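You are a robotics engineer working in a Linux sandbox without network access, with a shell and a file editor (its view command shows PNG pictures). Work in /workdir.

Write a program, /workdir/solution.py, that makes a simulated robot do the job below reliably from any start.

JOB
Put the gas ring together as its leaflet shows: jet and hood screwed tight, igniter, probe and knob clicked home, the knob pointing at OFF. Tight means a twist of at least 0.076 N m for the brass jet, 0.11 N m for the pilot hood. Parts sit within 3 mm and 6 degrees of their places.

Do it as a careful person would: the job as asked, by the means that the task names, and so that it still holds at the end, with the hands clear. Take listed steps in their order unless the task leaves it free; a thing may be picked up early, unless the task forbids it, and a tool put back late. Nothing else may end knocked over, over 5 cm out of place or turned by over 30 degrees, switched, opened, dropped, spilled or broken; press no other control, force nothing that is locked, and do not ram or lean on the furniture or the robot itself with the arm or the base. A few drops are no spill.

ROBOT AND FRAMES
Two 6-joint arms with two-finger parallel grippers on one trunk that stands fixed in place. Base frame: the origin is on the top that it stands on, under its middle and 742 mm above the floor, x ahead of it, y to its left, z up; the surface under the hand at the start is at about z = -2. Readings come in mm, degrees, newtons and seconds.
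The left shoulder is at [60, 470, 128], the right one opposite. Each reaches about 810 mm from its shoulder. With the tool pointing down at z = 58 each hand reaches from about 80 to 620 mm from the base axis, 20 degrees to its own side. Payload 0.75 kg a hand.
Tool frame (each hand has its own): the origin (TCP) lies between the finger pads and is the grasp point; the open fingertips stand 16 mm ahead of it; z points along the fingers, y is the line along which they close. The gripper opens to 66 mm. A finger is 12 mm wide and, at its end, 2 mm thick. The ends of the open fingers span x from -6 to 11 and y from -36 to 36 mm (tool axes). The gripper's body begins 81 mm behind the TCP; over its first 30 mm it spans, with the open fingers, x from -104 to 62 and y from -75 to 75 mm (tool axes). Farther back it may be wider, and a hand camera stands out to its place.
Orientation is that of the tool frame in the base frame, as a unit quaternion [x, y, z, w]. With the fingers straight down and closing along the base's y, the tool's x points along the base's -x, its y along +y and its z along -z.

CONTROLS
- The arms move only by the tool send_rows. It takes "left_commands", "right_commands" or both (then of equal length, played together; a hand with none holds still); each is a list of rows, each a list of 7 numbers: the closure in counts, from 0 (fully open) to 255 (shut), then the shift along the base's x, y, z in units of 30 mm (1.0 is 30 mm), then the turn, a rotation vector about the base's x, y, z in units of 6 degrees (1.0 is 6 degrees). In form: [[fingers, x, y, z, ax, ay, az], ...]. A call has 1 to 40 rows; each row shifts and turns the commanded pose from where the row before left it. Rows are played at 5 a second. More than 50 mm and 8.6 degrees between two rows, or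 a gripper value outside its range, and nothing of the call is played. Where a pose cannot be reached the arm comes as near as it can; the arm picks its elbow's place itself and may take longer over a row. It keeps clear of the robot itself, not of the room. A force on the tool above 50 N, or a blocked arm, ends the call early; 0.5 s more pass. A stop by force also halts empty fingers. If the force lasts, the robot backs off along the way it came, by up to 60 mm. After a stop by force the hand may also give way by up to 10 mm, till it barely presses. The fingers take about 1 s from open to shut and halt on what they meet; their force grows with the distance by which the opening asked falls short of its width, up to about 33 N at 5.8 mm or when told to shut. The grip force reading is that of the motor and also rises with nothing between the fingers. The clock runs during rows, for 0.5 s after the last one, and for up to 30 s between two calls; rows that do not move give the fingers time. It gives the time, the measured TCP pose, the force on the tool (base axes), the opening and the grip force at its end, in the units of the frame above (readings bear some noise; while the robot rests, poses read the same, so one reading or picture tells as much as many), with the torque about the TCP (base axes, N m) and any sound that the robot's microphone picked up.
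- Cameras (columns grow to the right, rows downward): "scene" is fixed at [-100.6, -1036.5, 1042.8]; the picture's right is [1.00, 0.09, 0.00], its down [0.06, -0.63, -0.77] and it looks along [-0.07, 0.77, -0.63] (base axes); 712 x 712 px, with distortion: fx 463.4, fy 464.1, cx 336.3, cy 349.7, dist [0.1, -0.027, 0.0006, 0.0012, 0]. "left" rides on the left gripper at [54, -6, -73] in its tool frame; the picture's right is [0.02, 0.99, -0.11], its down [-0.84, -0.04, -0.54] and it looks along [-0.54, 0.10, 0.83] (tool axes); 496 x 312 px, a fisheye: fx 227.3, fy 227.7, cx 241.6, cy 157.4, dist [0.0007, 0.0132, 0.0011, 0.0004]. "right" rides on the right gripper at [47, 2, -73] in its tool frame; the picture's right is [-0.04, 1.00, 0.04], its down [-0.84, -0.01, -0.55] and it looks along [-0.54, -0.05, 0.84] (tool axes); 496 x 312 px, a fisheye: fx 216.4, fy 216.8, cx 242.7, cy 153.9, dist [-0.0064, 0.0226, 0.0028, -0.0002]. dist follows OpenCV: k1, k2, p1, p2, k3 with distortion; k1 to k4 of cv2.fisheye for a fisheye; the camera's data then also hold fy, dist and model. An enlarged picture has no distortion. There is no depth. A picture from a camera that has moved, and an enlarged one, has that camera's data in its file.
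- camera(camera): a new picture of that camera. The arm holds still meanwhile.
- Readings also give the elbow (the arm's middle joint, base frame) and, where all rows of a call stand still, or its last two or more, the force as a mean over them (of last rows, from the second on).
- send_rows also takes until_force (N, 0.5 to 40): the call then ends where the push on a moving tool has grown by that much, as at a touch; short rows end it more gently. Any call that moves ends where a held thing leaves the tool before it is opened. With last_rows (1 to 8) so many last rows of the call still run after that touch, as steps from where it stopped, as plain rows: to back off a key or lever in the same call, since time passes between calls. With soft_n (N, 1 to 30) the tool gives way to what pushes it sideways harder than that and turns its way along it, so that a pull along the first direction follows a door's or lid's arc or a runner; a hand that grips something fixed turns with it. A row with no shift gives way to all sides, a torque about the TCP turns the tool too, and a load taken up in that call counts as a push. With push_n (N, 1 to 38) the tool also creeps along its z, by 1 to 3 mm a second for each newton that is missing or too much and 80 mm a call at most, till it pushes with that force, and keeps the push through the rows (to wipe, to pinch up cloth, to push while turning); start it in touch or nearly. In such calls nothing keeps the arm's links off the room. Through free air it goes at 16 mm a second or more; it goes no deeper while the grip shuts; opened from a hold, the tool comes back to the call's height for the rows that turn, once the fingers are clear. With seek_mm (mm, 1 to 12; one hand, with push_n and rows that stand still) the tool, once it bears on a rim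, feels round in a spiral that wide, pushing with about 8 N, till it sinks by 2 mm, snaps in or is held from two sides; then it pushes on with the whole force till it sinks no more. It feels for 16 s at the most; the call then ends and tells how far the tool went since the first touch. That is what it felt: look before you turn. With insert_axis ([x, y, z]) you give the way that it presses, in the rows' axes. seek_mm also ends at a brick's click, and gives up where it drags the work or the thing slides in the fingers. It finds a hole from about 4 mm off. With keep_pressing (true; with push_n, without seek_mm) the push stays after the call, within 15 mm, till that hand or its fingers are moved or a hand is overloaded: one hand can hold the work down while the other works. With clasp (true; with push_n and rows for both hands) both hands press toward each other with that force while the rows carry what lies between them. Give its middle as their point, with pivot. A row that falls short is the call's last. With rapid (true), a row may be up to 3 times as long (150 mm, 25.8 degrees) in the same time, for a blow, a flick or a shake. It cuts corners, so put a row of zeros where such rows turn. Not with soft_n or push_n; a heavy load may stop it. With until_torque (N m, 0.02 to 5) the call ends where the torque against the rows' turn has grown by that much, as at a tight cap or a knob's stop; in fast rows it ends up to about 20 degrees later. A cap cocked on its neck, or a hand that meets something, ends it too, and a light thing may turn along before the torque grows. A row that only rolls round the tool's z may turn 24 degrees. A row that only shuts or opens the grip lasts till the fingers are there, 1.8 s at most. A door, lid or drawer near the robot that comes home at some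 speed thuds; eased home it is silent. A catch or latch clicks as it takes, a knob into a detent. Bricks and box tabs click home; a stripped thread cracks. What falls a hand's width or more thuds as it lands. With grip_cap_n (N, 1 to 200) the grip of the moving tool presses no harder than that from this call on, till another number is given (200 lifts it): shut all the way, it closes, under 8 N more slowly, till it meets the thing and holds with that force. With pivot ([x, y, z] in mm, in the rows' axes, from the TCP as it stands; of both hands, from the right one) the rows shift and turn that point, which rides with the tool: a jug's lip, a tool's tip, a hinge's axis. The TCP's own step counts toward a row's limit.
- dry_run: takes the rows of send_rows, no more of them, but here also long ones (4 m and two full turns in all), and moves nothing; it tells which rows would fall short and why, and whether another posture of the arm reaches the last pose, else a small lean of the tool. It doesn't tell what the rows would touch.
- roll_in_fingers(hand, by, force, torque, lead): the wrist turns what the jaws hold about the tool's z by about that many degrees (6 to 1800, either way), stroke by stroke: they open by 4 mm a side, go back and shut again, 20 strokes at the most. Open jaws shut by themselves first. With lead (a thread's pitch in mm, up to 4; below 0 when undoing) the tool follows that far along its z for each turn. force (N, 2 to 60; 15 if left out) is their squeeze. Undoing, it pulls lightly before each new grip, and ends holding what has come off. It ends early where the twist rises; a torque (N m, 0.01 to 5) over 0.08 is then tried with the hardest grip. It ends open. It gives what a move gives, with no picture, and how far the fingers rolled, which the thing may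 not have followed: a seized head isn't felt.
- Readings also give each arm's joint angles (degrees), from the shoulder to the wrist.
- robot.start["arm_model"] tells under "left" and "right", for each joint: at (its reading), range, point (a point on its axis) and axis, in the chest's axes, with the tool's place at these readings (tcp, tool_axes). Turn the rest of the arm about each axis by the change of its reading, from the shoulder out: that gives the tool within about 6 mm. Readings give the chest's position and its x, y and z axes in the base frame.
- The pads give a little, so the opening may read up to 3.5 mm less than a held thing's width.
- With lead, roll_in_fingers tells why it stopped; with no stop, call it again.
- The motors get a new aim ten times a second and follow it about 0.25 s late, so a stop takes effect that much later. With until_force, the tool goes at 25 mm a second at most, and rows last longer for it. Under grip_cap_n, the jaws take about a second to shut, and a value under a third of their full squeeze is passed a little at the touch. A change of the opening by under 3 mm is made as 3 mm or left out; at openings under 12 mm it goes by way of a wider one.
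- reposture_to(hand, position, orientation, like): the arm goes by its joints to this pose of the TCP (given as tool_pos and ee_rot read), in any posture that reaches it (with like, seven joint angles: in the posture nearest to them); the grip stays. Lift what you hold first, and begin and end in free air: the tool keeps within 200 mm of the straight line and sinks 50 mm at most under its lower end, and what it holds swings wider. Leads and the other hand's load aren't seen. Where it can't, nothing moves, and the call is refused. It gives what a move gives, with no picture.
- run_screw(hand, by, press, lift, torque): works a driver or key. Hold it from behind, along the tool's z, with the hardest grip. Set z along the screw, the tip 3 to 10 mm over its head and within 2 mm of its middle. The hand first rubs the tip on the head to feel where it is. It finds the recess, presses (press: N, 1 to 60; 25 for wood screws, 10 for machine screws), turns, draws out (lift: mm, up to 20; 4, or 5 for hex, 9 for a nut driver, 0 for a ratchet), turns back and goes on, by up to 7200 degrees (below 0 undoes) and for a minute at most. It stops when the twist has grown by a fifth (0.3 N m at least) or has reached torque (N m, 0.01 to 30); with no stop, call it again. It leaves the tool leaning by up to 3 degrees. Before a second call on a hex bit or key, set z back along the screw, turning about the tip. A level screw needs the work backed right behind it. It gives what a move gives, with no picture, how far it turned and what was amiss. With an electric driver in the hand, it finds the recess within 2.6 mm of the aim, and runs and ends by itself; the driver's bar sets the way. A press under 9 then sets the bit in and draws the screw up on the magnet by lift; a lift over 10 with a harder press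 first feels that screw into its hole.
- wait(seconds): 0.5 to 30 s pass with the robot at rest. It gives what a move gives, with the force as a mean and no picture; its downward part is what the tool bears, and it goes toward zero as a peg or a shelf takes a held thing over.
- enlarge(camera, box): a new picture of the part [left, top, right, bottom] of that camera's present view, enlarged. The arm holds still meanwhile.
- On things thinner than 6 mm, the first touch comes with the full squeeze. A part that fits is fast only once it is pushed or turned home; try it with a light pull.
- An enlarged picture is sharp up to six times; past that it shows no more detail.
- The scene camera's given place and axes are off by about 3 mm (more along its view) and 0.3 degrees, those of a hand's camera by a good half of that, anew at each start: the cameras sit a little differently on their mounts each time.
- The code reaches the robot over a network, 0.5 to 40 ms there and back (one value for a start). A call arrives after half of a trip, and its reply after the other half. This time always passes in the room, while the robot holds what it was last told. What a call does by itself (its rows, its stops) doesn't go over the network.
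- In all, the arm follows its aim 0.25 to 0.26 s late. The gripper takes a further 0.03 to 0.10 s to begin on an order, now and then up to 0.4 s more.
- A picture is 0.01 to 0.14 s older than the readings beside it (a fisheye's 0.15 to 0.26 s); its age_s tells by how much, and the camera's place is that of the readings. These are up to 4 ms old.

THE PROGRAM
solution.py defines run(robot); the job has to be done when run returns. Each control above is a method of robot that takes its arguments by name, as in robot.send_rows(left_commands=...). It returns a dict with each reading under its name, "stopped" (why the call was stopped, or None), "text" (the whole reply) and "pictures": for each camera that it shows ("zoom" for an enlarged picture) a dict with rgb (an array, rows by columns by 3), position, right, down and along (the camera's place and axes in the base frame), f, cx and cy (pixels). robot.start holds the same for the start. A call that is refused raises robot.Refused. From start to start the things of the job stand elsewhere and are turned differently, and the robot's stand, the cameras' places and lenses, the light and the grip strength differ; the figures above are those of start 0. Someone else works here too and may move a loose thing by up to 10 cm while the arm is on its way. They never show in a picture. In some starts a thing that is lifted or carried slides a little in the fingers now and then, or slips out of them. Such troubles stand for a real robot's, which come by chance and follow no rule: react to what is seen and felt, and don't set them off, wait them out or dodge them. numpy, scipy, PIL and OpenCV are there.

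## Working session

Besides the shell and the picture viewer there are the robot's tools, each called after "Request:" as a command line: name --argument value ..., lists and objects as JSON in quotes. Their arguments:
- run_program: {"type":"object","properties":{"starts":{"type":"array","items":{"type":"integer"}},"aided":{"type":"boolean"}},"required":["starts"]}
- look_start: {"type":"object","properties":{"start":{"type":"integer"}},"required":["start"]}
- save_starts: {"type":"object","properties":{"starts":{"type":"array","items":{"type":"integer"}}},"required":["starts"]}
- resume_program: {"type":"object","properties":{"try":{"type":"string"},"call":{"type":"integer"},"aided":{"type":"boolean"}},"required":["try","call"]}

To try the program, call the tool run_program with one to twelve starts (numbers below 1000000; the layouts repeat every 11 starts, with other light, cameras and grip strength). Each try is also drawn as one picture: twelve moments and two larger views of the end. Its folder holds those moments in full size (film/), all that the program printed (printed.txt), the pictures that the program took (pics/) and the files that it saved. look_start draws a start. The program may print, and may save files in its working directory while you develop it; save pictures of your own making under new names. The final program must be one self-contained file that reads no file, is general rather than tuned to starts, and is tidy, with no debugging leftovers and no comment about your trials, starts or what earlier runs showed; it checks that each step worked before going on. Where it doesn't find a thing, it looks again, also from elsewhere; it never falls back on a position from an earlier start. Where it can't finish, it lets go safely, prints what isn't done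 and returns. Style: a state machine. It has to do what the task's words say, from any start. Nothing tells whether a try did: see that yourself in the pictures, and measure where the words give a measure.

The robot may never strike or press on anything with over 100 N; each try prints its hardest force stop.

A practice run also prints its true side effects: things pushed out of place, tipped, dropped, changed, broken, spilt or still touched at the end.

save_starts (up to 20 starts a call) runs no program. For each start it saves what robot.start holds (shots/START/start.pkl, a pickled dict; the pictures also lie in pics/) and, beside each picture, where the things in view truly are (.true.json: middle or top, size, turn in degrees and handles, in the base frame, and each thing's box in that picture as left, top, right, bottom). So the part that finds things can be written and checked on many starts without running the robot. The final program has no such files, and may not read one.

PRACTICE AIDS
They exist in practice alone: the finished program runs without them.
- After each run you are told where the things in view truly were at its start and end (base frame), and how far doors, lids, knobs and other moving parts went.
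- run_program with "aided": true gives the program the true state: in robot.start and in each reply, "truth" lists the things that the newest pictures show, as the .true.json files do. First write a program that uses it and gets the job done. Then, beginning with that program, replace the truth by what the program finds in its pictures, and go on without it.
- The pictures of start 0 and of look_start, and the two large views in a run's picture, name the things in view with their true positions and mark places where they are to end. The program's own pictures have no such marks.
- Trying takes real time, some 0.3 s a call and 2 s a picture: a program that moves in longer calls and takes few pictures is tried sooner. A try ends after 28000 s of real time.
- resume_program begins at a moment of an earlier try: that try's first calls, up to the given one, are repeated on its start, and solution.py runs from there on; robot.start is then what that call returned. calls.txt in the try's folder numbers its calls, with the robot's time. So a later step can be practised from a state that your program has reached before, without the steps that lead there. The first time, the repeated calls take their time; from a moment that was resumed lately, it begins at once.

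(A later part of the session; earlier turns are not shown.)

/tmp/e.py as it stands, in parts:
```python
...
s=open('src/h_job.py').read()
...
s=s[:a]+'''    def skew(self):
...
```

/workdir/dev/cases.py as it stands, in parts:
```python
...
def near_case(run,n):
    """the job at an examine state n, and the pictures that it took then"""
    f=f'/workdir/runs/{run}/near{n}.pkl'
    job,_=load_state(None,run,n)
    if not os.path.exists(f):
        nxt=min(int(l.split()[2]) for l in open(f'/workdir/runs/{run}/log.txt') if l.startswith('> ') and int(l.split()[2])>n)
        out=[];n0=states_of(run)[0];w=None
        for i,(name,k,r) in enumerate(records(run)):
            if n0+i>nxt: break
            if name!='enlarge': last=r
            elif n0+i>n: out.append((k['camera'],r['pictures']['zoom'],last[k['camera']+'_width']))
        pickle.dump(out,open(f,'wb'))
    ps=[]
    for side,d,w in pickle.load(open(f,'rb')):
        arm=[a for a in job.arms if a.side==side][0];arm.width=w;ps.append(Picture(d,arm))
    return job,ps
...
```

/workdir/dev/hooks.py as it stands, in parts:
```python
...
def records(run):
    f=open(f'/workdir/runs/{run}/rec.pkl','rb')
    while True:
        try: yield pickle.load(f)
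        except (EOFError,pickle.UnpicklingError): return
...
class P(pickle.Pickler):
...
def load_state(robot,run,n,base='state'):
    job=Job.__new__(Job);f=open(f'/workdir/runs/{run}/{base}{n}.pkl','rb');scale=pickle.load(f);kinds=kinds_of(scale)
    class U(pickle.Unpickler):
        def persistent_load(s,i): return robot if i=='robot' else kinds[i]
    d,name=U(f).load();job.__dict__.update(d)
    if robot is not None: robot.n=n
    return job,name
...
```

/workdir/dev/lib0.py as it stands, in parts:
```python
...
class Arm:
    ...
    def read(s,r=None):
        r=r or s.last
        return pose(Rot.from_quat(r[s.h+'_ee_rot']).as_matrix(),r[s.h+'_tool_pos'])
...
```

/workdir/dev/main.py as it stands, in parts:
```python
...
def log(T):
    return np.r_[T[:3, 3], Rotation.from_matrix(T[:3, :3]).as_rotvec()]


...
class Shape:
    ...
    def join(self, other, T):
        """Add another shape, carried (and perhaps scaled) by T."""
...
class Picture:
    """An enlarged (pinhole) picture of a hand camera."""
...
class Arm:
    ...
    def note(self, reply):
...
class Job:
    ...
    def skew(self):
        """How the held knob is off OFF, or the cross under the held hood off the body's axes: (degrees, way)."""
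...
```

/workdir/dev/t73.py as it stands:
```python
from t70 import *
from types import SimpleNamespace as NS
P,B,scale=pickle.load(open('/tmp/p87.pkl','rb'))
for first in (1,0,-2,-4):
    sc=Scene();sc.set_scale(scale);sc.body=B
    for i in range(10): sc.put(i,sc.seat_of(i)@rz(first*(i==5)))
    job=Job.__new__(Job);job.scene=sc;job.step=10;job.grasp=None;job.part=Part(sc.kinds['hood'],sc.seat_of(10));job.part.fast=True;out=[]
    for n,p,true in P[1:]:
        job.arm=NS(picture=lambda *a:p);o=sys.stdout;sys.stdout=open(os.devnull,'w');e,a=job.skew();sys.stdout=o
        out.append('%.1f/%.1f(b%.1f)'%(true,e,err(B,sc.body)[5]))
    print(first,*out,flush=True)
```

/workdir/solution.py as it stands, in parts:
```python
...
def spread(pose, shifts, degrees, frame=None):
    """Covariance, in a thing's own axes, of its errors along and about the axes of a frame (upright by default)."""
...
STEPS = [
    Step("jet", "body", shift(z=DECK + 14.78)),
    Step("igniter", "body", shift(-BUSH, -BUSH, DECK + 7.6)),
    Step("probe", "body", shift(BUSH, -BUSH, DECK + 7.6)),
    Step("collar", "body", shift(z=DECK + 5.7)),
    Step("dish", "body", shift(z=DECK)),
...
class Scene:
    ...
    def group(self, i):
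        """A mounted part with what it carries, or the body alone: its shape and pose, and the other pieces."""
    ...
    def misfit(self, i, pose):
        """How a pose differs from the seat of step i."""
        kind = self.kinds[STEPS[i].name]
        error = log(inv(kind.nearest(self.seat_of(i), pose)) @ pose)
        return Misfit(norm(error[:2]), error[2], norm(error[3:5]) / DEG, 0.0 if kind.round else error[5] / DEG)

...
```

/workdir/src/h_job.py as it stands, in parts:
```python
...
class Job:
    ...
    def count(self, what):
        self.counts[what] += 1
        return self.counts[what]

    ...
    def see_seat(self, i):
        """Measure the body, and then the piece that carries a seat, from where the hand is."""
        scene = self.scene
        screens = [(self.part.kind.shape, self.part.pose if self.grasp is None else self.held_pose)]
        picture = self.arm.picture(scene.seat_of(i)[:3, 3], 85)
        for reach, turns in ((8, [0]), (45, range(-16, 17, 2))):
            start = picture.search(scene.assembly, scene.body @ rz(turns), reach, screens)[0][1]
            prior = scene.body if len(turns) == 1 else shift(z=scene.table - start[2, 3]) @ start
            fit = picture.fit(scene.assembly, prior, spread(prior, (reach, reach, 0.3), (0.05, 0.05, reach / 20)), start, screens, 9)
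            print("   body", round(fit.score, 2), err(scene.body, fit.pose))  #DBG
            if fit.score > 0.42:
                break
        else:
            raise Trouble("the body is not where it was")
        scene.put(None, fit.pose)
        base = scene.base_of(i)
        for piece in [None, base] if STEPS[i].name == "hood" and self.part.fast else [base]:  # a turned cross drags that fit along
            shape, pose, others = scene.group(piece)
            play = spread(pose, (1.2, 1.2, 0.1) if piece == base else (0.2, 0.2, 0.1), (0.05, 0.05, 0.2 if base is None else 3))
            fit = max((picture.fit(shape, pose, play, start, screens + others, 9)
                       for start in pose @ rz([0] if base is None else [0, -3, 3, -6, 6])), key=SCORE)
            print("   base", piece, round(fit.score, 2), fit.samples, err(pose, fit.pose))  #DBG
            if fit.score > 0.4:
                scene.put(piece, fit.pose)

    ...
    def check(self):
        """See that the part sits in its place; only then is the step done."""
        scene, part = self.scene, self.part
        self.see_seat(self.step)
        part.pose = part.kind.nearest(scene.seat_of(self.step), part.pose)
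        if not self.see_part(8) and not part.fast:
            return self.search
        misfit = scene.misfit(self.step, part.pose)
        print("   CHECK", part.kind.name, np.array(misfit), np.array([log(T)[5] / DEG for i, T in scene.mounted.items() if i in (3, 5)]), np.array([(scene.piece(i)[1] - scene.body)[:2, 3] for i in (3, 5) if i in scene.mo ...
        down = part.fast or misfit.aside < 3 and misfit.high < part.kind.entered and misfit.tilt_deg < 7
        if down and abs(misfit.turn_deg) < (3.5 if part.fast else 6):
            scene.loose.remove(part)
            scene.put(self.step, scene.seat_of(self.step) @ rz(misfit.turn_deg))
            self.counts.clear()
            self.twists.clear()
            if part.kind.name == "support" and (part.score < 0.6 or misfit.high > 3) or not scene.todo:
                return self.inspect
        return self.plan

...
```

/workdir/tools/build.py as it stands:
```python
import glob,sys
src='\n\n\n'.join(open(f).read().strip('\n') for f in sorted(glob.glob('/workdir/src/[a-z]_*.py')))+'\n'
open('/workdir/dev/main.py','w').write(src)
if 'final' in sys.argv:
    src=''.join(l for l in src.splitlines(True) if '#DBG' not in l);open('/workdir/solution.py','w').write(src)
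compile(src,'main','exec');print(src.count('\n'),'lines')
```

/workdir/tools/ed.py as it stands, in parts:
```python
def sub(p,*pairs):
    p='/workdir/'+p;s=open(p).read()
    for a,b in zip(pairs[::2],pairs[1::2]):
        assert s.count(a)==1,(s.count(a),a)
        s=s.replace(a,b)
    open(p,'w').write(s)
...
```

```bash
cd /workdir; sed -n 1360,1400p runs/045_start87/calls.txt | cut -c1-170; ls runs/045_start87 runs/043_start76 | head -30; grep -n "def fit" -A48 src/c_vision.py
```

```text
1360 1358.3 s wait
1361 1358.4 s enlarge
1362 1359.9 s enlarge
1363 1360.6 s send_rows
1364 1361.3 s send_rows
1365 1362.1 s send_rows
1366 1362.8 s send_rows
1367 1363.5 s send_rows
1368 1364.3 s send_rows
1369 1365.0 s send_rows
1370 1365.7 s send_rows
1371 1366.5 s send_rows
1372 1367.2 s send_rows
1373 1367.9 s send_rows
1374 1368.6 s send_rows
1375 1369.4 s send_rows
1376 1370.1 s send_rows
1377 1371.1 s wait
1378 1371.2 s enlarge
1379 1371.3 s enlarge
1380 1376.3 s send_rows
1381 1377.6 s send_rows
1382 1378.7 s wait
1383 1378.7 s enlarge
1384 1381.3 s send_rows
1385 1382.4 s send_rows
1386 1383.5 s wait
1387 1383.5 s enlarge
1388 1386.1 s send_rows
1389 1387.1 s wait
1390 1387.1 s enlarge
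1391 1388.8 s send_rows
1392 1389.5 s send_rows
1393 1390.2 s send_rows
1394 1391.0 s send_rows
1395 1391.7 s send_rows
1396 1392.4 s send_rows
1397 1393.1 s send_rows
1398 1393.9 s send_rows
1399 1394.6 s send_rows
1400 1395.3 s send_rows
runs/043_start76:
calls.txt
film
film.png
fit001.jpg
fit002.jpg
fit003.jpg
fit004.jpg
fit005.jpg
fit006.jpg
fit007.jpg
fit008.jpg
fit009.jpg
fit010.jpg
fit011.jpg
fit012.jpg
fit013.jpg
fit014.jpg
fit015.jpg
fit016.jpg
fit017.jpg
fit018.jpg
fit019.jpg
fit020.jpg
fit021.jpg
fit022.jpg
fit023.jpg
fit024.jpg
fit025.jpg
fit026.jpg
102:    def fit(self, shape, prior, covariance, start=None, screens=(), reach=12):
103-        """Draw a shape's edges onto the picture's, by soft matches that are narrowed step by step."""
104-        pose, pull = prior if start is None else start, inv(covariance)
105-        stages = ((reach, reach / np.array([2, 2, 3, 3, 4])), (6, (2.5, 2, 1.5, 1.5, 1.2)), (3, (1, 0.9, 0.8, 0.8)))
106-        for span, sigmas in stages:
107-            points, pixels, normals = self.samples(shape, pose, screens)
108-            if len(points) < 8:
109-                return Fit(prior, 0.0, 0, pull)
110-            offsets, strength = self.edges_near(pixels, normals, span)
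111-            for sigma in sigmas:
112-                gaps = offsets - ((self.project(apply(pose, points)) - pixels) * normals).sum(1, keepdims=True)
113-                match = strength * np.exp(-0.5 * (gaps / sigma) ** 2)
114-                total = match.sum(1) + 1e-9
115-                weight = total / (total + 0.15)
116-                T = self.view @ pose
117-                X = apply(T, points)
118-                slope = (np.c_[normals, -(normals * X[:, :2]).sum(1) / X[:, 2]] * self.f / X[:, 2:]) @ T[:3, :3]
119-                J = np.c_[slope, np.cross(points, slope)] / sigma
120-                information = J.T @ (J * weight[:, None]) + pull
121-                push = J.T @ (weight * (match * gaps).sum(1) / total / sigma) - pull @ log(inv(prior) @ pose)
122-                pose = pose @ exp(np.linalg.solve(information, push))
123-        return Fit(pose, weight.sum() / (len(weight) + 4), len(weight), information)
124-
125-    CELL = 3
126-
127-    @cached_property
128-    def edge_maps(self):
129-        """Coarse maps of edge strength, from 0 to 255, for twelve directions."""
130-        gx, gy = (cv2.Sobel(np.log(self.smooth()), cv2.CV_32F, i, 1 - i) / 4 for i in (1, 0))
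131-        a, b, power = (gx * gx - gy * gy).sum(2), 2 * (gx * gy).sum(2), (gx * gx + gy * gy).sum(2) + 1e-9
132-        maps = []
133-        for k in np.arange(12, dtype=np.float32) * np.pi / 6:
134-            edge = np.maximum((a * np.cos(k) + b * np.sin(k)) / power, 0) ** 3 * power / (power + 0.12 ** 2)
135-            edge = cv2.dilate(edge, np.ones((self.CELL, self.CELL)))[::self.CELL, ::self.CELL]
136-            maps.append(cv2.GaussianBlur(edge, (0, 0), 0.7))
137-        return np.round(255 * np.array(maps)).astype(np.uint8)
138-
139-    @cached_property
140-    def tints(self):
141-        """Coarse maps of log(red / green), log(blue / green) and log(green)."""
142-        levels = np.log(cv2.GaussianBlur(self.rgb.astype(np.float32) + 10, (0, 0), 1.3))[::self.CELL, ::self.CELL]
143-        return np.dstack([levels[..., ::2] - levels[..., 1:2], levels[..., 1]])
144-
145-    def cells(self, points):
146-        """Rows and columns of points in the coarse maps."""
147-        pixels = np.clip(np.round(self.project(points) / self.CELL), 0, np.array(self.tints.shape[1::-1]) - 1).astype(int)
148-        return pixels[..., 1], pixels[..., 0]
149-
150-    def beside(self, hulls):
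```

```bash
cd /workdir; sed -n 70,140p dev/hooks.py; ls runs/043_start76 | grep -v fit | head -20; grep -n -B22 -A6 "skew -5.6" runs/043_start76/log.txt | cut -c1-150; tail -60 dev/full.py
```

```text
        def call(**k):
            n,_,r=next(s.it);s.n+=1;assert n==name,(n,name,s.n)
            return r
        return call
def which(robot):
    for s in range(20):
        d=pickle.load(open(f'/workdir/shots/{s}/start.pkl','rb'))
        if norm(np.subtract(d['left_tool_pos'],robot.start['left_tool_pos']))<1: return s
def quiet(f):
    def run(robot):
        out=sys.stdout;sys.stdout=open('log.txt','w',buffering=1)
        try: f(robot)
        except SystemError: print('\n-')
        except Exception: traceback.print_exc(file=sys.stdout)
        sys.stdout=out;print(''.join(l[:200] for l in open('log.txt').readlines()[-2:]))
    return run
class P(pickle.Pickler):
    def persistent_id(s,o):
        if type(o) in(float,int,str,tuple): return None
        if isinstance(o,(Spy,Replay)): return 'robot'
        if isinstance(o,Kind): return o.name
def save_state(job,state,n):
    d=dict(job.__dict__)
    if state.__name__ not in('take_stock','calibrate'): d['pictures']=[]
    with open('state%d.pkl'%n,'wb') as f:
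        pickle.dump(job.scene.scale,f);P(f).dump((d,state.__name__))
    if d['pictures']: os.link('state%d.pkl'%n,'stock%d.pkl'%n);os.remove('state%d.pkl'%n)
def load_state(robot,run,n,base='state'):
    job=Job.__new__(Job);f=open(f'/workdir/runs/{run}/{base}{n}.pkl','rb');scale=pickle.load(f);kinds=kinds_of(scale)
    class U(pickle.Unpickler):
        def persistent_load(s,i): return robot if i=='robot' else kinds[i]
    d,name=U(f).load();job.__dict__.update(d)
    if robot is not None: robot.n=n
    return job,name
kinds_of=cache(make_kinds)
T0=time.time()
def trace(job,state):
    r=job.robot;print('>',state.__name__,r.n,r.last['time'],round(time.time()-T0));save_state(job,state,r.n)
    if UNTIL[0](job,state): raise SystemError('until')
UNTIL=[lambda job,state:False]
Job.trace=trace
def states_of(run):
    import glob
    return sorted(int(f.split('state')[-1][:-4]) for f in glob.glob(f'/workdir/runs/{run}/state*.pkl'))
def pics_of(run,first=None):
    S=states_of(run);n0=S[0] if first is None else first;job=None
    for i,(name,k,r) in enumerate(records(run)):
        n=n0+i
        if name=='enlarge' and job:
            yield n,state,job,Picture(r['pictures']['zoom'],job.arms[k['camera']=='right'])
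        elif job:
            for a in job.arms: a.note(r)
        if n in S: job,state=load_state(None,run,n)
def ortho(p,T,half,res=.1):
    a=np.arange(-half,half,res);X,Y=np.meshgrid(a,-a)
    u=p.project(apply(T,np.stack([X,Y,0*X],-1).reshape(-1,3))).reshape(len(a),len(a),2).astype(np.float32)
    return cv2.remap(p.rgb,u,None,cv2.INTER_LINEAR)
def grid(ims,cols,out='/workdir/pics/m.png',size=None):
    if size: ims=[cv2.resize(i,(size,size*i.shape[0]//i.shape[1]),interpolation=cv2.INTER_AREA) for i in ims]
    ims=list(ims)+[0*ims[0]]*(-len(ims)%cols)
    cv2.imwrite(out,np.vstack([np.hstack(ims[i:i+cols]) for i in range(0,len(ims),cols)])[...,::-1])

FIRST=[None]
Job.first_state=lambda job,state:getattr(job,FIRST[0]) if FIRST[0] else state
def resumed(robot,run,n):
    base='state' if os.path.exists(f'/workdir/runs/{run}/state{n}.pkl') else 'stock'
    job,FIRST[0]=load_state(Spy(robot),run,n,base)
    job.scene.set_scale(job.scene.scale);upgrade(job)
    for p in job.scene.loose:
        p.kind=job.scene.kinds[p.kind.name]
        if p.penalties.shape[1]!=len(p.kind.grasps): p.penalties=np.zeros((2,len(p.kind.grasps)))
calls.txt
film
film.png
log.txt
pics
printed.txt
rec.pkl
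solution.py
state0.pkl
state1010.pkl
state1029.pkl
state1034.pkl
state1041.pkl
state1051.pkl
state1070.pkl
state1078.pkl
state1085.pkl
state1095.pkl
state1116.pkl
state1123.pkl
408-#115   part 0.65 0.79 [ 0.16  0.16 -0.46 -0.16 -0.11  0.  ]
409-> take 1085 1089.5 2037
410-   at part -0.3 [-0.34  0.48  0.28  0.17  0.19 -0.08] [-0.3 -0.4  3.6]
411-#116   held 0.67 22.8 [-0.22  0.19 -0.02 -0.28 -0.1  -0.  ]
412-> fasten 1095 1096.9 2046
413-   stiff 161 [0.03 0.23] 19 [0.83 0.16 0.39 0.  ] [-2.9  2.9  0.2]
414-   tight? [0.23 0.16 0.18]
415-   stroke [ 3  6 -1  4  7  2  2  4  2  0  4  2  1  0  2  8 23 16 18] [1.02 0.16 0.4  0.  ] [-3.4  4.1  0.7]
416-> release 1116 1116.2 2111
417-> plan 1123 1122.0 2118
418-PLAN hood 10 cost 0.8 L to 10 True lean 0 [291.45 168.07 105.7 ] [292.2  167.37 105.53]
419-> approach 1123 1122.0 2118
420-#117   part 0.73 1.0 [-0.25  0.63 -0.31  0.59  0.57  0.  ]
421-#118   part 0.71 1.0 [-0.23 -0.24  0.05  0.02  0.12  0.  ]
422-> take 1130 1135.0 2128
423-   at part -0.1 [ 0.13 -0.35  0.06 -0.15 -0.02  0.02] [-0.1  0.5  3.7]
424-#119   held 0.71 22.4 [ 0.26  0.2  -0.11 -0.3  -0.24  0.  ]
425-> fasten 1140 1142.1 2138
426-   stiff -140 [0.03 0.46] 19 [ 0.96 -0.08  0.41  0.  ] [-2.6  1.2  2.1]
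427-   tight? [0.46 0.3  0.32]
428-#120   body 0.49 [ 0.03 -0.12  0.18  0.06 -0.02  0.02]
429-   base 0.54 [-0.92 -0.16 -0.19  0.05 -0.02 -5.31]
430:   skew -5.6 [-0.01  0.31] 0.354457904930264 [-2.8  4.4  3.5]
431-#121   body 0.5 [-0.15  0.22 -0.16  0.04 -0.02  0.04]
432-   base 0.54 [-0.06  0.08 -0.09  0.05 -0.01  3.64]
433-   skew -2.0 [0.06 0.38] -0.05567248724872488 [ 0.7 -0.7  7.5]
434-#122   body 0.54 [ 0.08 -0.31  0.    0.04  0.03  0.28]
435-   base 0.55 [-0.14  0.12  0.03  0.05 -0.    1.34]
436-   skew -0.6 [0.16 0.52] -0.07633124796839447 [ 0.  -1.7  7.7]
import sys; sys.path.insert(0,'/workdir/dev')
from hooks import *
RESUME=[];REAL=6500;DROPS=lambda name:{'head':.35,'support':.45,'dish':.3}.get(name,.6)
@quiet
def run(robot):
    hook_fits();t0=robot.start['time'];UNTIL[0]=lambda job,state:job.robot.last['time']>LIMIT+t0 or time.time()-T0>REAL
    print(os.getcwd());s=int((re.findall(r'start(\d+)',os.getcwd()) or [0])[0])
    if 1000<=s<2000 and t0<1: hook_drops(np.random.default_rng(s),DROPS);main.MAX_TROUBLES=99
    if 1000<=s<2000: hook_skips()
    if 2000<=s<3000:
        hook_skips(('jet','igniter','probe','hood','knob'));main.MAX_TROUBLES=99
        if t0<1: hook_drops(np.random.default_rng(s),lambda name:name=='support')
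    if t0>1:
        def gap(rn):
            L=[l.split() for l in open(f'/workdir/runs/{rn[0]}/log.txt') if l.startswith('> ')]
            return min(abs(float(l[3])-t0) for l in L if int(l[2])==rn[1])
        resumed(robot,*min(RESUME,key=gap)).run()
    else: Job(Spy(robot)).run()
```

```bash
cd /workdir; cat src/d_arm.py; sed -n 285,375p src/h_job.py
```

```text
# -------------------------------------------------------------------- arms

SLACK = np.array([0.2, 0.9, 0.45, 0.18, 0.28, 0.18]) * DEG  # half the joints' friction band
STIFFNESS = np.array([100.0, 205, 200, 30, 100, 6]) * 1000  # N mm per radian
TOUCH = 9.5  # N: an upward force that the joints' friction does not explain
FULL_GRIP = 200  # N: lifts the cap on the grip
# Points on the hand, and how far the robot keeps them from its mast's axis.
BUMPERS = np.array([(0, -34, -9, 70), (0, 34, -9, 70), (0, -63, -101, 44), (0, 63, -101, 44), (-87, 0, -159, 40), (0, 0, -124, 73)])


class Arm:
    """One arm with its gripper and camera.

    q holds the joint angles as read, aim those that are commanded.  The true
    angles differ from q by constant offsets, which calibration finds.
    """

    def __init__(self, robot, side):
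        self.robot, self.side = robot, side
        start = robot.start
        self.shoulder = np.add(start["arm_model"][side]["point"][1], np.round(start["chest position"]))
        self.offsets, self.stand = np.zeros(6), np.eye(4)
        self.mounts_read = []
        self.calm = True
        self.closure, self.grip = 0.0, FULL_GRIP
        self.snaps = 0  # parts that were heard to snap in while this arm moved, less those heard to pop out
        self.note(start)
        self.aim = self.q
        self.lens = start["pictures"][side]
        self.mount = self.given_mount = inv(self.tool) @ camera_pose(self.lens)

    def note(self, reply):
        T = shift(*reply[self.side + "_tool_pos"])
        T[:3, :3] = Rotation.from_quat(reply[self.side + "_ee_rot"]).as_matrix()
        self.q = solve(self.shoulder, T)
        self.width = reply[self.side + "_width"]
        self.force = np.array(reply[self.side + "_ft_force"])
        self.twist = -T[:3, 2] @ reply[self.side + "_ft_torque"]  # against a clockwise roll
        heard = reply["text"].partition("heard:")[2]
        self.snaps += heard.count("snap") - heard.count("pop")

    def tool_at(self, q):
        return self.stand @ links(self.shoulder, q + self.offsets)[1]

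    @property
    def tool(self):
        return self.tool_at(self.q)

    def joints(self, T):
        return solve(self.shoulder, inv(self.stand) @ T) - self.offsets

    def strain(self, T):
        """A cost of tool poses: infinite out of reach, high near the joints' limits, the mast or the shoulder."""
        q, foot = self.joints(T), self.shoulder[:2]
        out = (T[..., :3, 3] - HAND * T[..., :3, 2])[..., :2] - foot
        along = np.clip(-out @ foot / (out * out).sum(-1), 0, 1)
        forearm = norm(foot + along[..., None] * out, axis=-1, keepdims=True) - 60
        points = apply(links(self.shoulder, q)[1], BUMPERS[:, :3])[..., :2]
        hand = (np.minimum(norm(points, axis=-1), norm(points - foot, axis=-1) - 78) - BUMPERS[:, 3]).min(-1, keepdims=True)
        room = np.concatenate([np.minimum(q - LOWER_LIMITS, UPPER_LIMITS - q) / DEG, forearm / 2, hand], -1)
        squeeze = np.clip(1 - room / 15, 0, 1)
        return np.where(room.min(-1) < 0, np.inf, (squeeze + 2 * squeeze ** 3).sum(-1))

    def zoom(self, centre, half):
        """A picture of a square of the camera's view."""
        if not self.calm:
            self.note(self.robot.wait(seconds=0.5))
            self.calm = True
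        size = np.array(self.lens["rgb"].shape[1::-1])
        half = np.clip(half, 42, size[1] / 2)
        centre = np.clip(centre, half, size - half)
        data = self.robot.enlarge(camera=self.side, box=np.r_[centre - half, centre + half].tolist())["pictures"]["zoom"]
        self.mounts_read.append(log(inv(links(self.shoulder, self.q)[1]) @ camera_pose(data)))
        return Picture(data, self)

    def picture(self, point, radius):
        """A picture of the ball of that radius round a point."""
        X = apply(inv(self.tool @ self.mount), [point])[0]
        aside = norm(X[:2]) + 1e-9
        centre = X[:2] / aside * np.arctan2(aside, X[2]) * self.lens["f"] + (self.lens["cx"], self.lens["cy"])
        return self.zoom(centre, np.arctan2(radius, norm(X)) * self.lens["f"])

    def panorama(self):
        """A wide picture, and overlapping sharper ones of what lies beyond the fingertips."""
        return [self.zoom((self.lens["cx"] + aside, 0), half) for aside, half in ((0, np.inf), (-95, 72), (0, 88), (95, 72))]

    def command(self, aim):
        """The pose to command so that the arm sags to these joint angles."""
        reach = norm((links(self.shoulder, aim)[1] @ shift(z=-130))[:2, 3] - self.shoulder[:2])
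        return links(self.shoulder, aim - np.array([0, reach / 310, 0.4, 0, 0, 0]) * DEG)[1]

    def play(self, aims, grip=FULL_GRIP):
        """Command these joint angles one after the other."""
        rows = []
        for aim in aims:
            A, B = self.command(self.aim), self.command(aim)
            step = np.r_[(B - A)[:3, 3] / 30, log(B @ inv(A))[3:] / (6 * DEG)]
            n = int(max(norm(step[:3]) / 1.65, norm(step[3:]) / 1.42)) + 1
            rows += [[self.closure, *(step / n).round(5).tolist()]] * n
            self.aim = aim
        for i in range(0, len(rows), 40):
            options = {} if grip == self.grip else {"grip_cap_n": grip}
            reply = self.robot.send_rows(**{self.side + "_commands": rows[i:i + 40]}, **options)
            self.grip = grip
            self.note(reply)
            self.calm = False
            if reply["stopped"]:
                self.aim = self.q
                raise Trouble(f"the {self.side} arm was stopped: {reply['stopped']}")

    def rest(self):
        self.play([self.aim])

    def set_jaws(self, opening):
        self.closure = float(np.clip(255 * (1 - opening / 66), 0, 255))

    def jaws(self, opening):
        self.set_jaws(opening)
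        self.rest()

    def follow(self, path):
        """Go through joint angles in free air, leading each joint by its friction."""
        aims, start, q, lead = [], self.q, self.q, np.clip(self.aim - self.q, -SLACK, SLACK)
        for goal in path:
            lead = np.clip(lead + 5 * (goal - q), -SLACK, SLACK)
            aims.append(goal + lead)
            q = goal
        self.play(aims + aims[-1:])
        dragged = (abs(lead) >= SLACK) & (abs(self.q - start) > SLACK)
        self.aim = self.q + np.where(dragged, lead, np.clip(self.aim - self.q, -SLACK, SLACK))

    def line(self, start, end, pace):
        """Joint angles along a straight line between two tool poses."""
        move = log(inv(start) @ end)
        n = int(max(norm(move[:3]) / pace, norm(move[3:]) / (8 * DEG))) + 1
        return self.joints(np.array([start @ exp(move * k / n) for k in range(1, n + 1)]))

    def glide(self, T, pace=15):
        self.follow(self.line(self.tool, T, pace))

    def joint_step(self, step, twist=np.zeros(3), tip=PAD):
        """The change of the joints that shifts the tool and turns it about the point tip (tool frame)."""
        J = jacobian(self.shoulder, self.q + self.offsets)
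        return np.linalg.solve(J, np.r_[step - np.cross(twist, self.tool[:3, :3] @ tip), twist])

    def error(self, goal, tip):
        """The way from the point tip (tool frame) to its place at a tool pose."""
        return (goal - self.tool)[:3] @ np.r_[tip, 1]

    def reversal(self, way):
        """What takes the load off the joints and carries them through their friction, if going that way turns them back."""
        lead, change = self.aim - self.q, self.joint_step(30 * way)
        return (lead @ change < 0) * (np.clip(np.clip(lead, -SLACK, SLACK) + change, -0.8 * SLACK, 0.8 * SLACK) - lead)

    def creep(self, goal, way, tip, pace=(2, 10), gain=0.5, lag=22.0):
        """Go along the unit vector way to a tool pose in short steps that keep the point tip on its line.

        Ends early where the hand bears on something or lags that far behind.  Gives the distance that is left.
        """
        behind, error, lead = 0.0, self.error(goal, tip), self.reversal(way)
        while error @ way > 0.6 and behind < lag and (self.force[2] < TOUCH or way[2] > 0):
            left = error @ way
            step = min(np.clip(0.35 * left, *pace), max(left, 1.0))
            twist = 0.7 * gain * log(goal @ inv(self.tool))[3:]
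            self.play([self.aim + lead + self.joint_step(gain * (error - left * way) + step * way, twist, tip)])
            error, lead = self.error(goal, tip), 0
            behind = max(0.0, behind + step - 1.3 * (left - error @ way))
        return error @ way

    def centre(self, goal, tip):
        """Bring the point tip right over its place, without going down."""
        for _ in range(6):
            error = self.error(goal, tip) * (1, 1, 0)
            if norm(error) < 0.55 or self.force[2] > TOUCH:
                break
            self.play([self.aim + self.joint_step(0.55 * error)])

    def flex(self, force, tip=PAD):
        """How far the command must shift for the point tip to push harder by that force."""
        J = jacobian(self.shoulder, self.q)
        return np.r_[force, np.cross(self.tool[:3, :3] @ tip, force)] @ J / STIFFNESS

    def press(self, newtons):
        self.play([self.aim + self.flex(-newtons * UP)])

    def wiggle(self, degrees, tip):
        """Twist to and fro about the upright through the point tip, which takes the friction out of a close fit."""
        axis = shift(*apply(self.tool, [tip])[0])
        path = self.joints(axis @ rz(degrees * np.array([1, 2, 1, 0, -1, -2, -1, 0]) / 2) @ inv(axis) @ self.tool)
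        self.play(np.clip(path, LOWER_LIMITS - 5 * DEG, UPPER_LIMITS + 5 * DEG) + self.aim - self.q)

    def lower(self, goal, tip, slack, catch, degrees, firmer):
        """Creep down to within slack of a pose.

        Where the point tip sticks no farther than catch from its line, it is pushed
        toward that and wiggled, and each time pressed down by firmer newtons more.
        """
        sideways, snaps = np.zeros(6), self.snaps
        for _ in range(6):
            if self.creep(goal, -UP, tip, (2, 3.5), 0.3) < slack:
                break
            error = self.error(goal, tip) * (1, 1, 0)
            print("   stuck", self.error(goal, tip), self.force)  #DBG
            if norm(error) > catch or self.snaps != snaps:
                break
            push = self.flex(0.9 * error / max(norm(error), 0.8), tip)
            sideways += push
            self.play([self.aim + push + self.flex(-firmer * UP) * (self.force[2] < 17)])
            self.wiggle(degrees, tip)
        if sideways.any():
            self.play([self.aim - sideways])
            self.creep(goal, -UP, tip, (2, 3.5), 0.3)

    def unload(self):
        for _ in range(6):
            if self.force[2] < 8:
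                break
            self.press(0.6 * (3 - self.force[2]))

    def roll(self, degrees, grip=FULL_GRIP):
        """Turn the wrist alone; clockwise, as seen along the fingers, is above 0."""
        steps = np.linspace(0, degrees * DEG, int(abs(degrees) / 8.2) + 2)[1:]
        self.play(self.aim + steps[:, None] * np.eye(6)[5], grip)
        """Take a close look at each part that is in doubt."""
        scene = self.scene
        part = next((part for part in scene.loose if not part.examined and (part.tumbled or part.score < SURE)), None)
        if part is None:
            return self.survey if scene.incomplete and self.counts["surveys"] < 2 else self.plan
        if part.tumbled and self.count(("looks", self.counts["surveys"])) > MAX_LOOKS:
            scene.loose.remove(part)
            return self.examine
        pictures = self.look_round(part.middle, part.kind.shape.radius + 28)
        self.pictures += pictures
        if part.tumbled:
            scene.settle(part, pictures[4::5])
        else:
            scene.review(self.pictures)
        part.examined = True
        return self.examine if part in scene.loose else self.take_stock

    def search(self):
        """Look for a part round the place where it was last."""
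        scene, part = self.scene, self.part
        self.blame_grasp()
        scene.loose.remove(part)
        scene.strays[part.kind.name] = part
        scene.ruled_out.clear()
        del self.counts["looks", self.counts["surveys"]]
        self.part, self.surveyed = None, False
        self.pictures = self.look_round(part.middle, 75)
        return self.take_stock

    # ---- states: one step of the leaflet

    def plan(self):
        """Choose the next part, its seat, the arm and the grasp."""
        scene = self.scene
        self.pictures = []
        if self.suspects():
            return self.repair
        if not scene.todo:
            return self.finish
        name = STEPS[scene.todo[0]].name
        options = []
        for part in [self.part] if self.part in scene.parts(name) else scene.parts(name):
            router = Router(scene, self.arms, part)
            step = self.step if self.step in scene.todo else router.hardest_seat()
            move = router.next_move(step) or router.next_move(step, set_down=True)
            options += [(move, part, step)] * (move is not None)
        if not options and self.counts["surveys"] < MAX_SURVEYS:
            return self.survey
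        if not options or self.count("moves") > MAX_MOVES:
            print(f"plan: no way is left to get the {name} to its seat")
            return self.finish
        self.move, self.part, self.step = min(options, key=lambda option: option[0].cost)
        print("PLAN", name, self.step, "cost", round(self.move.cost, 1), "LR"[self.move.side], "to", self.move.seat, self.move.final, "lean", round(angle_deg((self.part.pose @ self.move.intent)[:3, 2], -UP)), self.part.pose[:3, 3], self.move.target[:3, 3])  #DBG
        return self.approach

    def approach(self):
        """Bring the open hand before the part and look at it from there."""
        arm, part = self.arms[self.move.side], self.part
        planned = part.pose
        arm.set_jaws(part.kind.opening)
        self.travel(arm, part.pose @ self.move.intent @ shift(z=-STAND_OFF))
        if not self.see_part(20):
            return self.recover if part.seat is not None and self.count("absences") % 2 else self.search
        change = log(inv(planned) @ part.pose)
        if norm(change[:3]) > 10 or norm(change[3:]) > 10 * DEG:
            return self.plan
        arm.glide(part.pose @ self.move.intent @ shift(z=8 - STAND_OFF))
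        return self.take if self.see_part(8) else self.search

    def take(self):
        """Go in and grip the part, which may already sit where it is to be fastened."""
        arm, part, move = self.arm, self.part, self.move
        kind, goal = part.kind, part.pose @ move.intent
        left = arm.creep(goal, goal[:3, 2], PAD, (2, 12))
        print("   at part", round(left, 1), err(goal, arm.tool), arm.force)  #DBG
        if left < 3:
            arm.jaws(0)
            self.grasp = move.intent @ exp(log(inv(goal) @ arm.tool) * (1, 0, 1, 0, 1, 0))
        if self.grasp is None or not self.holding():
            bumped = left > 12 and arm.force[2] > TOUCH
            print("take: the hand has met something" if bumped else f"take: the fingers missed the {kind.name}")
            self.grasp = None
            self.blame_grasp(1 + bumped)
            arm.jaws(kind.opening)
            self.back_out()
            if bumped and self.counts["surveys"] < MAX_SURVEYS:
                return self.survey
            return self.plan if left >= 3 or self.count("misses") % 2 else self.search
        self.snaps_before = self.snaps
        self.see_held()
        if part.fast or part.seat == move.seat and move.final and kind.proud and self.count("pushes") % (3 if kind.name in CLICKS else 9):
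```

```bash
cd /workdir/dev; cat > t74.py <<'EOF'
from hooks import *
import io,copy
from types import SimpleNamespace as NS
def one(run):
    L=open(f'/workdir/runs/{run}/log.txt').read().split('\n')
    k=[i for i,l in enumerate(L) if l.startswith('   skew')]
    if not k: return
    n0=[int(l.split()[2]) for l in L[:k[0]] if l.startswith('> fasten')][-1]
    n1=[int(l.split()[2]) for l in L[k[0]:] if l.startswith('> release')][0]
    n2=[int(l.split()[2]) for l in L[k[0]:] if l.startswith('> check')][0]
    job,_=load_state(None,run,n0);arm=job.arm;P=[]
    for n,(name,kw,r) in enumerate(records(run)):
        if n<=n0: continue
        if n>n2+2: break
        if name=='enlarge':
            if n<=n1 or n>n2: P.append((n,Picture(r['pictures']['zoom'],arm),arm.tool))
        else: arm.note(r)
    res=[]
    for fast in (False,True):
        job,_=load_state(None,run,n0);job.part.fast=fast;out=[]
        for n,p,T in P:
            if n>n2 and job.grasp is not None: job.part.pose=job.held_pose;job.grasp=None
            job.arm=NS(picture=lambda *a:p,tool=T);o=sys.stdout;sys.stdout=s=io.StringIO();e,a=job.skew();sys.stdout=o
            b=re.findall(r'base None (\S+) (\d+)',s.getvalue())
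            out.append('%.1f|%.1f'%(e,norm(a))+('(%s,%s)'%b[0] if b else ''))
        res.append(' '.join(out))
    print(run,'old',res[0],'\n            new',res[1],flush=True)
for run in sys.argv[1:]:
    try: one(run)
    except Exception as e: print(run,'ERR',repr(e))
EOF
export OMP_NUM_THREADS=1 OPENBLAS_NUM_THREADS=1
time (python3 t74.py $(cd ../runs; ls -d 043_start*) > /tmp/a.txt & python3 t74.py $(cd ../runs; ls -d 042_start*) > /tmp/b.txt; wait); cat /tmp/a.txt /tmp/b.txt
```

```text
043_start74 old -5.6|0.6 -2.6|0.6 -0.0|0.6 -0.0|0.8 
            new -5.7|0.8(0.77,238) -2.6|0.7(0.78,250) -0.1|0.7(0.77,262) -0.1|0.9(0.77,311)
043_start75 old -4.8|0.7 -1.9|0.9 -0.1|1.0 -0.1|0.8 -0.3|0.9 
            new -5.0|0.9(0.76,155) -1.9|1.0(0.75,145) -0.1|1.0(0.75,142) -0.2|0.9(0.75,143) -0.4|0.9(0.77,266)
043_start76 old -5.6|0.3 -2.0|0.4 -0.6|0.5 -0.4|0.4 
            new -5.7|0.4(0.67,133) -2.0|0.3(0.68,114) -0.4|0.4(0.71,117) -0.4|0.4(0.73,143)
043_start77 old -5.3|0.6 -1.5|0.6 -0.2|0.6 0.1|0.7 
            new -5.4|0.4(0.66,153) -1.6|0.4(0.69,135) -0.1|0.5(0.72,133) 0.1|0.4(0.71,163)
043_start78 old -5.0|0.1 -3.4|0.4 -0.6|0.4 -0.6|0.4 
            new -5.0|0.3(0.8,169) -3.3|0.4(0.78,158) -0.7|0.4(0.77,164) -0.6|0.4(0.78,282)
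043_start79 old -6.2|0.5 -2.5|0.3 -0.4|0.1 -0.3|0.1 
            new -6.3|0.7(0.74,134) -2.5|0.4(0.76,129) -0.3|0.3(0.77,127) -0.3|0.2(0.78,142)
043_start80 old -4.8|0.2 -1.2|0.4 -0.5|0.6 -0.4|0.5 
            new -4.9|0.4(0.71,154) -1.3|0.6(0.71,167) -0.3|0.6(0.69,173) -0.4|0.5(0.74,261)
043_start81 old -5.2|0.9 -1.3|0.7 -0.6|0.8 -0.4|0.6 
            new -5.1|0.5(0.74,190) -1.2|0.3(0.73,201) -0.3|0.4(0.76,203) -0.3|0.4(0.77,297)
043_start82 old -5.1|0.1 -1.6|0.3 -0.4|0.3 -0.2|0.4 
            new -5.1|0.1(0.75,211) -1.6|0.4(0.74,220) -0.3|0.4(0.75,214) -0.2|0.4(0.77,255)
043_start83 old -5.6|1.3 -1.5|1.5 -1.1|1.5 0.0|0.7 0.1|0.6 
            new -5.6|0.7(0.69,126) -1.8|0.7(0.73,148) -0.6|0.8(0.73,151) -0.2|0.5(0.75,151) -0.2|0.4(0.73,196)
042_start64 old -5.8|0.4 -1.6|0.5 -0.0|0.6 0.1|0.5 
            new -5.8|0.1(0.74,186) -1.7|0.1(0.72,196) 0.1|0.1(0.75,187) 0.1|0.2(0.71,276)
042_start65 old -4.7|1.0 -1.5|1.4 -0.1|1.7 -0.2|0.3 -0.2|0.2 
            new -5.7|0.5(0.72,193) -1.5|1.5(0.72,186) 0.1|1.7(0.72,179) -0.1|0.4(0.74,174) -0.3|0.4(0.78,194)
042_start66 old -5.1|0.1 -1.4|0.6 -0.4|0.5 -0.2|0.5 
            new -5.3|0.3(0.68,131) -1.5|0.8(0.7,120) -0.1|0.7(0.71,120) -0.1|0.7(0.72,158)
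042_start67 old -5.6|0.7 -2.1|0.5 0.3|0.5 0.4|0.4 
            new -5.6|0.4(0.78,196) -2.1|0.3(0.79,211) 0.4|0.3(0.78,215) 0.5|0.2(0.78,266)
042_start68 old -4.7|0.2 -1.7|0.5 0.0|0.8 -0.1|0.6 
            new -4.7|0.2(0.77,192) -1.7|0.5(0.79,187) 0.1|0.7(0.79,179) -0.1|0.6(0.8,192)
042_start69 old -5.4|0.3 -1.6|0.5 -0.2|0.5 0.1|0.3 
            new -5.4|0.2(0.77,160) -1.6|0.3(0.77,130) -0.1|0.3(0.76,137) 0.1|0.2(0.78,262)
042_start70 old -5.6|0.9 -2.5|1.0 -0.1|1.2 0.0|0.8 0.1|0.6 
            new -5.5|0.5(0.68,173) -2.3|0.6(0.7,184) 0.2|0.8(0.71,195) 0.3|0.2(0.7,185) 0.4|0.2(0.7,254)
042_start71 old -5.1|1.0 -1.6|1.7 -0.7|1.7 -0.5|0.7 -0.4|0.6 
            new -5.1|0.9(0.74,169) -1.5|1.4(0.75,147) -0.4|1.3(0.75,150) -0.2|0.9(0.74,142) -0.3|0.8(0.77,195)
042_start72 old -4.4|0.5 -1.6|0.7 -0.2|1.1 -0.1|1.0 -0.1|0.6 -0.5|0.9 
            new -4.5|0.3(0.76,206) -1.7|0.7(0.75,193) -0.1|1.1(0.77,181) -0.1|1.0(0.77,181) -0.1|0.7(0.77,175) -0.7|1.3(0.78,232)
042_start73 old -5.1|0.4 -1.4|0.5 -0.2|0.4 -0.1|0.5 
            new -5.1|0.3(0.69,244) -1.4|0.4(0.69,247) -0.1|0.5(0.68,243) -0.1|0.5(0.7,252)
real	0m34.642s
user	0m58.154s
sys	0m3.177s
```

```bash
cd /workdir; cat > /tmp/e2.py <<'EOF'
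import sys; sys.path.insert(0,'/workdir/tools')
from ed import sub
sub('src/h_job.py',
'''        for piece in [None, base] if STEPS[i].name == "hood" and self.part.fast else [base]:  # a turned cross drags that fit along
            shape, pose, others = scene.group(piece)
            play = spread(pose, (1.2, 1.2, 0.1) if piece == base else (0.2, 0.2, 0.1), (0.05, 0.05, 0.2 if base is None else 3))
''',
'''        pieces = [(base, 1.2)]
        if STEPS[i].name == "hood" and self.part.fast:  # the cross has turned with it, which misleads a fit of the whole
            pieces.insert(0, (None, 0.2))
        for piece, aside in pieces:
            shape, pose, others = scene.group(piece)
            play = spread(pose, (aside, aside, 0.1), (0.05, 0.05, 0.2 if base is None else 3))
''',
'''        if down and abs(misfit.turn_deg) < (3.5 if part.fast else 6):
''',
'''        askew = part.kind.name == "hood" and abs(self.skew()[0]) > 2.5 and self.count("skews") < 3
        if down and not askew and abs(misfit.turn_deg) < (3.5 if part.fast else 6):
''')
EOF
python3 /tmp/e2.py; python3 tools/build.py; cat src/g_route.py; grep -n "\.fast" src/*.py | grep -v h_job; cd dev; python3 t73.py; stat -c '%y %n' ../runs/045_start8[45]/solution.py ../runs/045_start*/printed.txt final_045.py
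```

```text
2405 lines
# ------------------------------------------------------------------ routes

TWISTS = {"jet": 0.076, "hood": 0.11}  # N m
CLICKS = ("igniter", "probe", "knob")
RELAY = 5.0  # the cost of putting a part down for a new grasp

# One pick and place: the arm, its grasp (index and pose on the part), where the
# part goes, the step whose seat that is (None on the table), and whether it stays there.
Move = namedtuple("Move", "cost side style intent target seat final")
# A place to leave a part: its pose, the seat if it is one, the cost, and how the part moves once it is let go.
Stop = namedtuple("Stop", "pose seat fee fall", defaults=[WORLD])
TIP_OVER = shift(z=6.6) @ ry(-57)  # a support that is stood on the table falls onto the tip of its arm


def square(kind, grasps):
    """Whether grasps are near enough to the part's axis for fastening it."""
    limit = 3.5 if kind.name in TWISTS else 22 if kind.name in CLICKS else 180
    return angle_deg(grasps[..., :3, 2], -UP) <= limit


class Router:
    """Finds how a part can get to a seat, by way of stops where one grasp does not do."""

    def __init__(self, scene, arms, part):
        self.scene, self.arms, self.part, self.kind = scene, arms, part, part.kind
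        self.terrain = scene.terrain(part)

    def holds(self, pose, wound=False):
        """For each arm and grasp: the cost of holding the part at a pose, and the best of its symmetric turns.

        With wound, that is one which leaves the wrist a long clockwise stroke.
        """
        kind = self.kind
        tools = pose @ kind.turns[:, None] @ kind.grasps
        costs = np.array([hold_costs(arm, tools, kind.opening, kind.hover, self.terrain) for arm in self.arms])
        rolls = np.array([arm.joints(tools)[..., 5] for arm in self.arms])
        return costs.min(1) + kind.costs / 2, (costs + wound * rolls).argmin(1)

    def free_spots(self):
        """Places on the table with room: two that both arms reach well, and one near the part."""
        heights = self.terrain.maps[0].reshape(Terrain.SIZE)
        bare = heights < self.scene.table + 3
        spots = box(range(120, 520, 10), self.scene.centre[1] + np.arange(-400, 401, 10), [max(self.scene.table, heights.min())])
        room = cv2.distanceTransform(bare.astype(np.uint8), cv2.DIST_L2, 5)[tuple(Terrain.cells(spots).T)] * Terrain.CELL
        room -= max(self.kind.opening / 2, norm(self.kind.shape.corners[:, :2], axis=1).max())
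        reaches = np.array([norm(spots[:, :2] - arm.shoulder[:2], axis=1) for arm in self.arms])
        shared = np.maximum(reaches.max(0) - 530, 0) / 3
        near = norm(spots - self.part.middle, axis=1) / 20 + abs(reaches.min(0) - 380) / 10
        mast = np.maximum(120 + 2 * self.kind.shape.radius - norm(spots[:, :2], axis=1), 0) / 2
        found = []
        for burden in mast + (shared, shared, near):
            k = np.where(room > 10, np.minimum(room, 40) - burden, -np.inf).argmax()
            found += [spots[k]] * bool(room[k] > 10)
            room[norm(spots - spots[k], axis=1) < 60] = 0
        return found

    def stops(self, step):
        """Where the part can be left for a new grasp."""
        scene, kind = self.scene, self.kind
        seats = [i for i in scene.todo if STEPS[i].name == kind.name and (i == step or kind.name == "support")]
        stops = [Stop(scene.seat_of(i), i, RELAY) for i in seats]
        ways = [Stop(ry(-6), None, RELAY + 10, TIP_OVER)] if kind.name == "support" else [Stop(WORLD, None, RELAY + 1)]
        if self.part.pose[2, 2] < 0.7:
            ways += [Stop(rest, None, RELAY + 3) for rest in kind.rests if abs(rest[2, 2]) < 0.5]
            ways.append(Stop(shift(z=-self.part.bottom) @ self.part.pose, None, RELAY + 25))  # as it is, though it may fall over
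        for spot, way in itertools.product(self.free_spots(), ways):
            headings = rz(range(0, 360, 90)) if kind.name == "knob" and way.pose is WORLD else kind.attitudes(way.pose, 45)
            stops += [way._replace(pose=shift(*spot) @ heading) for heading in headings]
        return stops

    def hardest_seat(self):
        """Of like seats, the one to fill first, so that the others can serve as stops."""
        take = self.holds(self.part.pose)[0]
        seats = {i: self.scene.seat_of(i) for i in self.scene.todo if STEPS[i].name == self.kind.name}
        return max(seats, key=lambda i: ((take + self.holds(seats[i])[0]).min(), norm(seats[i][:3, 3] - self.part.middle)))

    def next_move(self, step, held=None, set_down=False):
        """The first move of the cheapest route.  held is the move whose grasp is already taken, if any."""
        kind, seat = self.kind, self.scene.seat_of(step)
        take, turns = self.holds(self.part.pose, self.part.seat == step and kind.name in TWISTS)
        take = take + self.part.penalties[:len(take)]
        if held:
            take[:] = np.inf
            take[held.side, held.style] = 0
        finish = np.where(square(kind, kind.grasps), self.holds(seat)[0], np.inf)
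        options = [] if set_down else [(take + finish, seat, step, True)]
        if set_down or (take + finish).min() > RELAY + 2:
            stops = self.stops(step)
            leave = np.array([self.holds(stop.pose)[0] for stop in stops])
            retake = np.array([costs if stop.fall is WORLD else self.holds(stop.pose @ stop.fall)[0] for stop, costs in zip(stops, leave)])
            fees = np.array([stop.fee for stop in stops])
            ends = finish
            for _ in range(3):
                onward = leave + (fees + np.minimum((retake + ends).min((1, 2)), 99 if set_down else np.inf))[:, None, None]
                ends = np.minimum(finish, onward.min(0))
            options += [(take + costs, stop.pose, stop.seat, False) for costs, stop in zip(onward, stops)
                        if stop.seat is None or not set_down]
        best = min(options, key=lambda option: option[0].min(), default=None)
        if best is None or np.isinf(best[0].min()):
            return None
        side, style = np.unravel_index(best[0].argmin(), take.shape)
        intent = held.intent if held else kind.turns[turns[side, style]] @ kind.grasps[style]
        return Move(best[0].min(), side, style, intent, *best[1:])
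src/f_scene.py:47:        self.fast = False  # screwed tight or clicked home
1 -4.8/-4.7(b-0.1) -2.2/-2.3(b0.0) 0.4/0.4(b0.0) 2.7/2.7(b0.0) 3.6/3.5(b0.0) 4.0/4.0(b0.0) 4.1/4.0(b0.1)
0 -4.8/-4.7(b-0.1) -2.2/-2.3(b0.0) 0.4/0.4(b0.0) 2.7/2.7(b0.0) 3.6/3.5(b0.0) 4.0/4.0(b0.0) 4.1/4.0(b0.1)
-2 -4.8/-4.7(b-0.1) -2.2/-2.3(b0.0) 0.4/0.4(b0.0) 2.7/2.7(b0.0) 3.6/3.5(b0.0) 4.0/4.0(b0.0) 4.1/4.0(b0.1)
-4 -4.8/-4.7(b-0.1) -2.2/-2.3(b0.0) 0.4/0.4(b0.0) 2.7/2.7(b0.0) 3.6/3.5(b0.0) 4.0/4.0(b0.0) 4.1/4.0(b0.1)
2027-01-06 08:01:42.834915333 +0000 ../runs/045_start84/solution.py
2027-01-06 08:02:18.498357848 +0000 ../runs/045_start85/solution.py
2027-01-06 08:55:23.205451824 +0000 ../runs/045_start84/printed.txt
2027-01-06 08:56:15.721808564 +0000 ../runs/045_start85/printed.txt
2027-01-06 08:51:37.609268552 +0000 ../runs/045_start86/printed.txt
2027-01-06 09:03:01.929293564 +0000 ../runs/045_start87/printed.txt
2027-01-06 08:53:09.869915052 +0000 ../runs/045_start88/printed.txt
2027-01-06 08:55:23.514700186 +0000 ../runs/045_start89/printed.txt
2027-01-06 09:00:05.373923486 +0000 ../runs/045_start90/printed.txt
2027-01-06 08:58:36.561283865 +0000 ../runs/045_start91/printed.txt
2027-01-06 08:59:45.733286393 +0000 ../runs/045_start92/printed.txt
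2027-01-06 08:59:41.933763463 +0000 ../runs/045_start93/printed.txt
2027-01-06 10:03:46.379249076 +0000 final_045.py
```

```bash
cd /workdir; python3 tools/build.py final; python3 -c "
import ast,sys;ast.parse(open('solution.py').read());import solution;print('ok')"; diff solution.py dev/final_045.py; grep -n "DBG\|open(\|pickle" solution.py; cp solution.py dev/final_046.py; rm -rf dev/src_046 __pycache__; cp -r src dev/src_046; df -h /workdir | tail -1
```

```text
2377 lines
ok
1898,1907c1898,1903
<         pieces = [(base, 1.2)]
<         if STEPS[i].name == "hood" and self.part.fast:  # the cross has turned with it, which misleads a fit of the whole
<             pieces.insert(0, (None, 0.2))
<         for piece, aside in pieces:
<             shape, pose, others = scene.group(piece)
<             play = spread(pose, (aside, aside, 0.1), (0.05, 0.05, 0.2 if base is None else 3))
<             fit = max((picture.fit(shape, pose, play, start, screens + others, 9)
<                        for start in pose @ rz([0] if base is None else [0, -3, 3, -6, 6])), key=SCORE)
<             if fit.score > 0.4:
<                 scene.put(piece, fit.pose)
---
>         shape, pose, others = scene.group(base)
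>         play = spread(pose, (1.2, 1.2, 0.1), (0.05, 0.05, 0.2 if base is None else 3))
>         fit = max((picture.fit(shape, pose, play, start, screens + others, 9)
>                    for start in pose @ rz([0] if base is None else [0, -3, 3, -6, 6])), key=SCORE)
>         if fit.score > 0.4:
>             scene.put(base, fit.pose)
2283,2284c2279
<         askew = part.kind.name == "hood" and abs(self.skew()[0]) > 2.5 and self.count("skews") < 3
<         if down and not askew and abs(misfit.turn_deg) < (3.5 if part.fast else 6):
---
>         if down and abs(misfit.turn_deg) < (3.5 if part.fast else 6):
/dev/vda        252G   33G   49G  41% /
```

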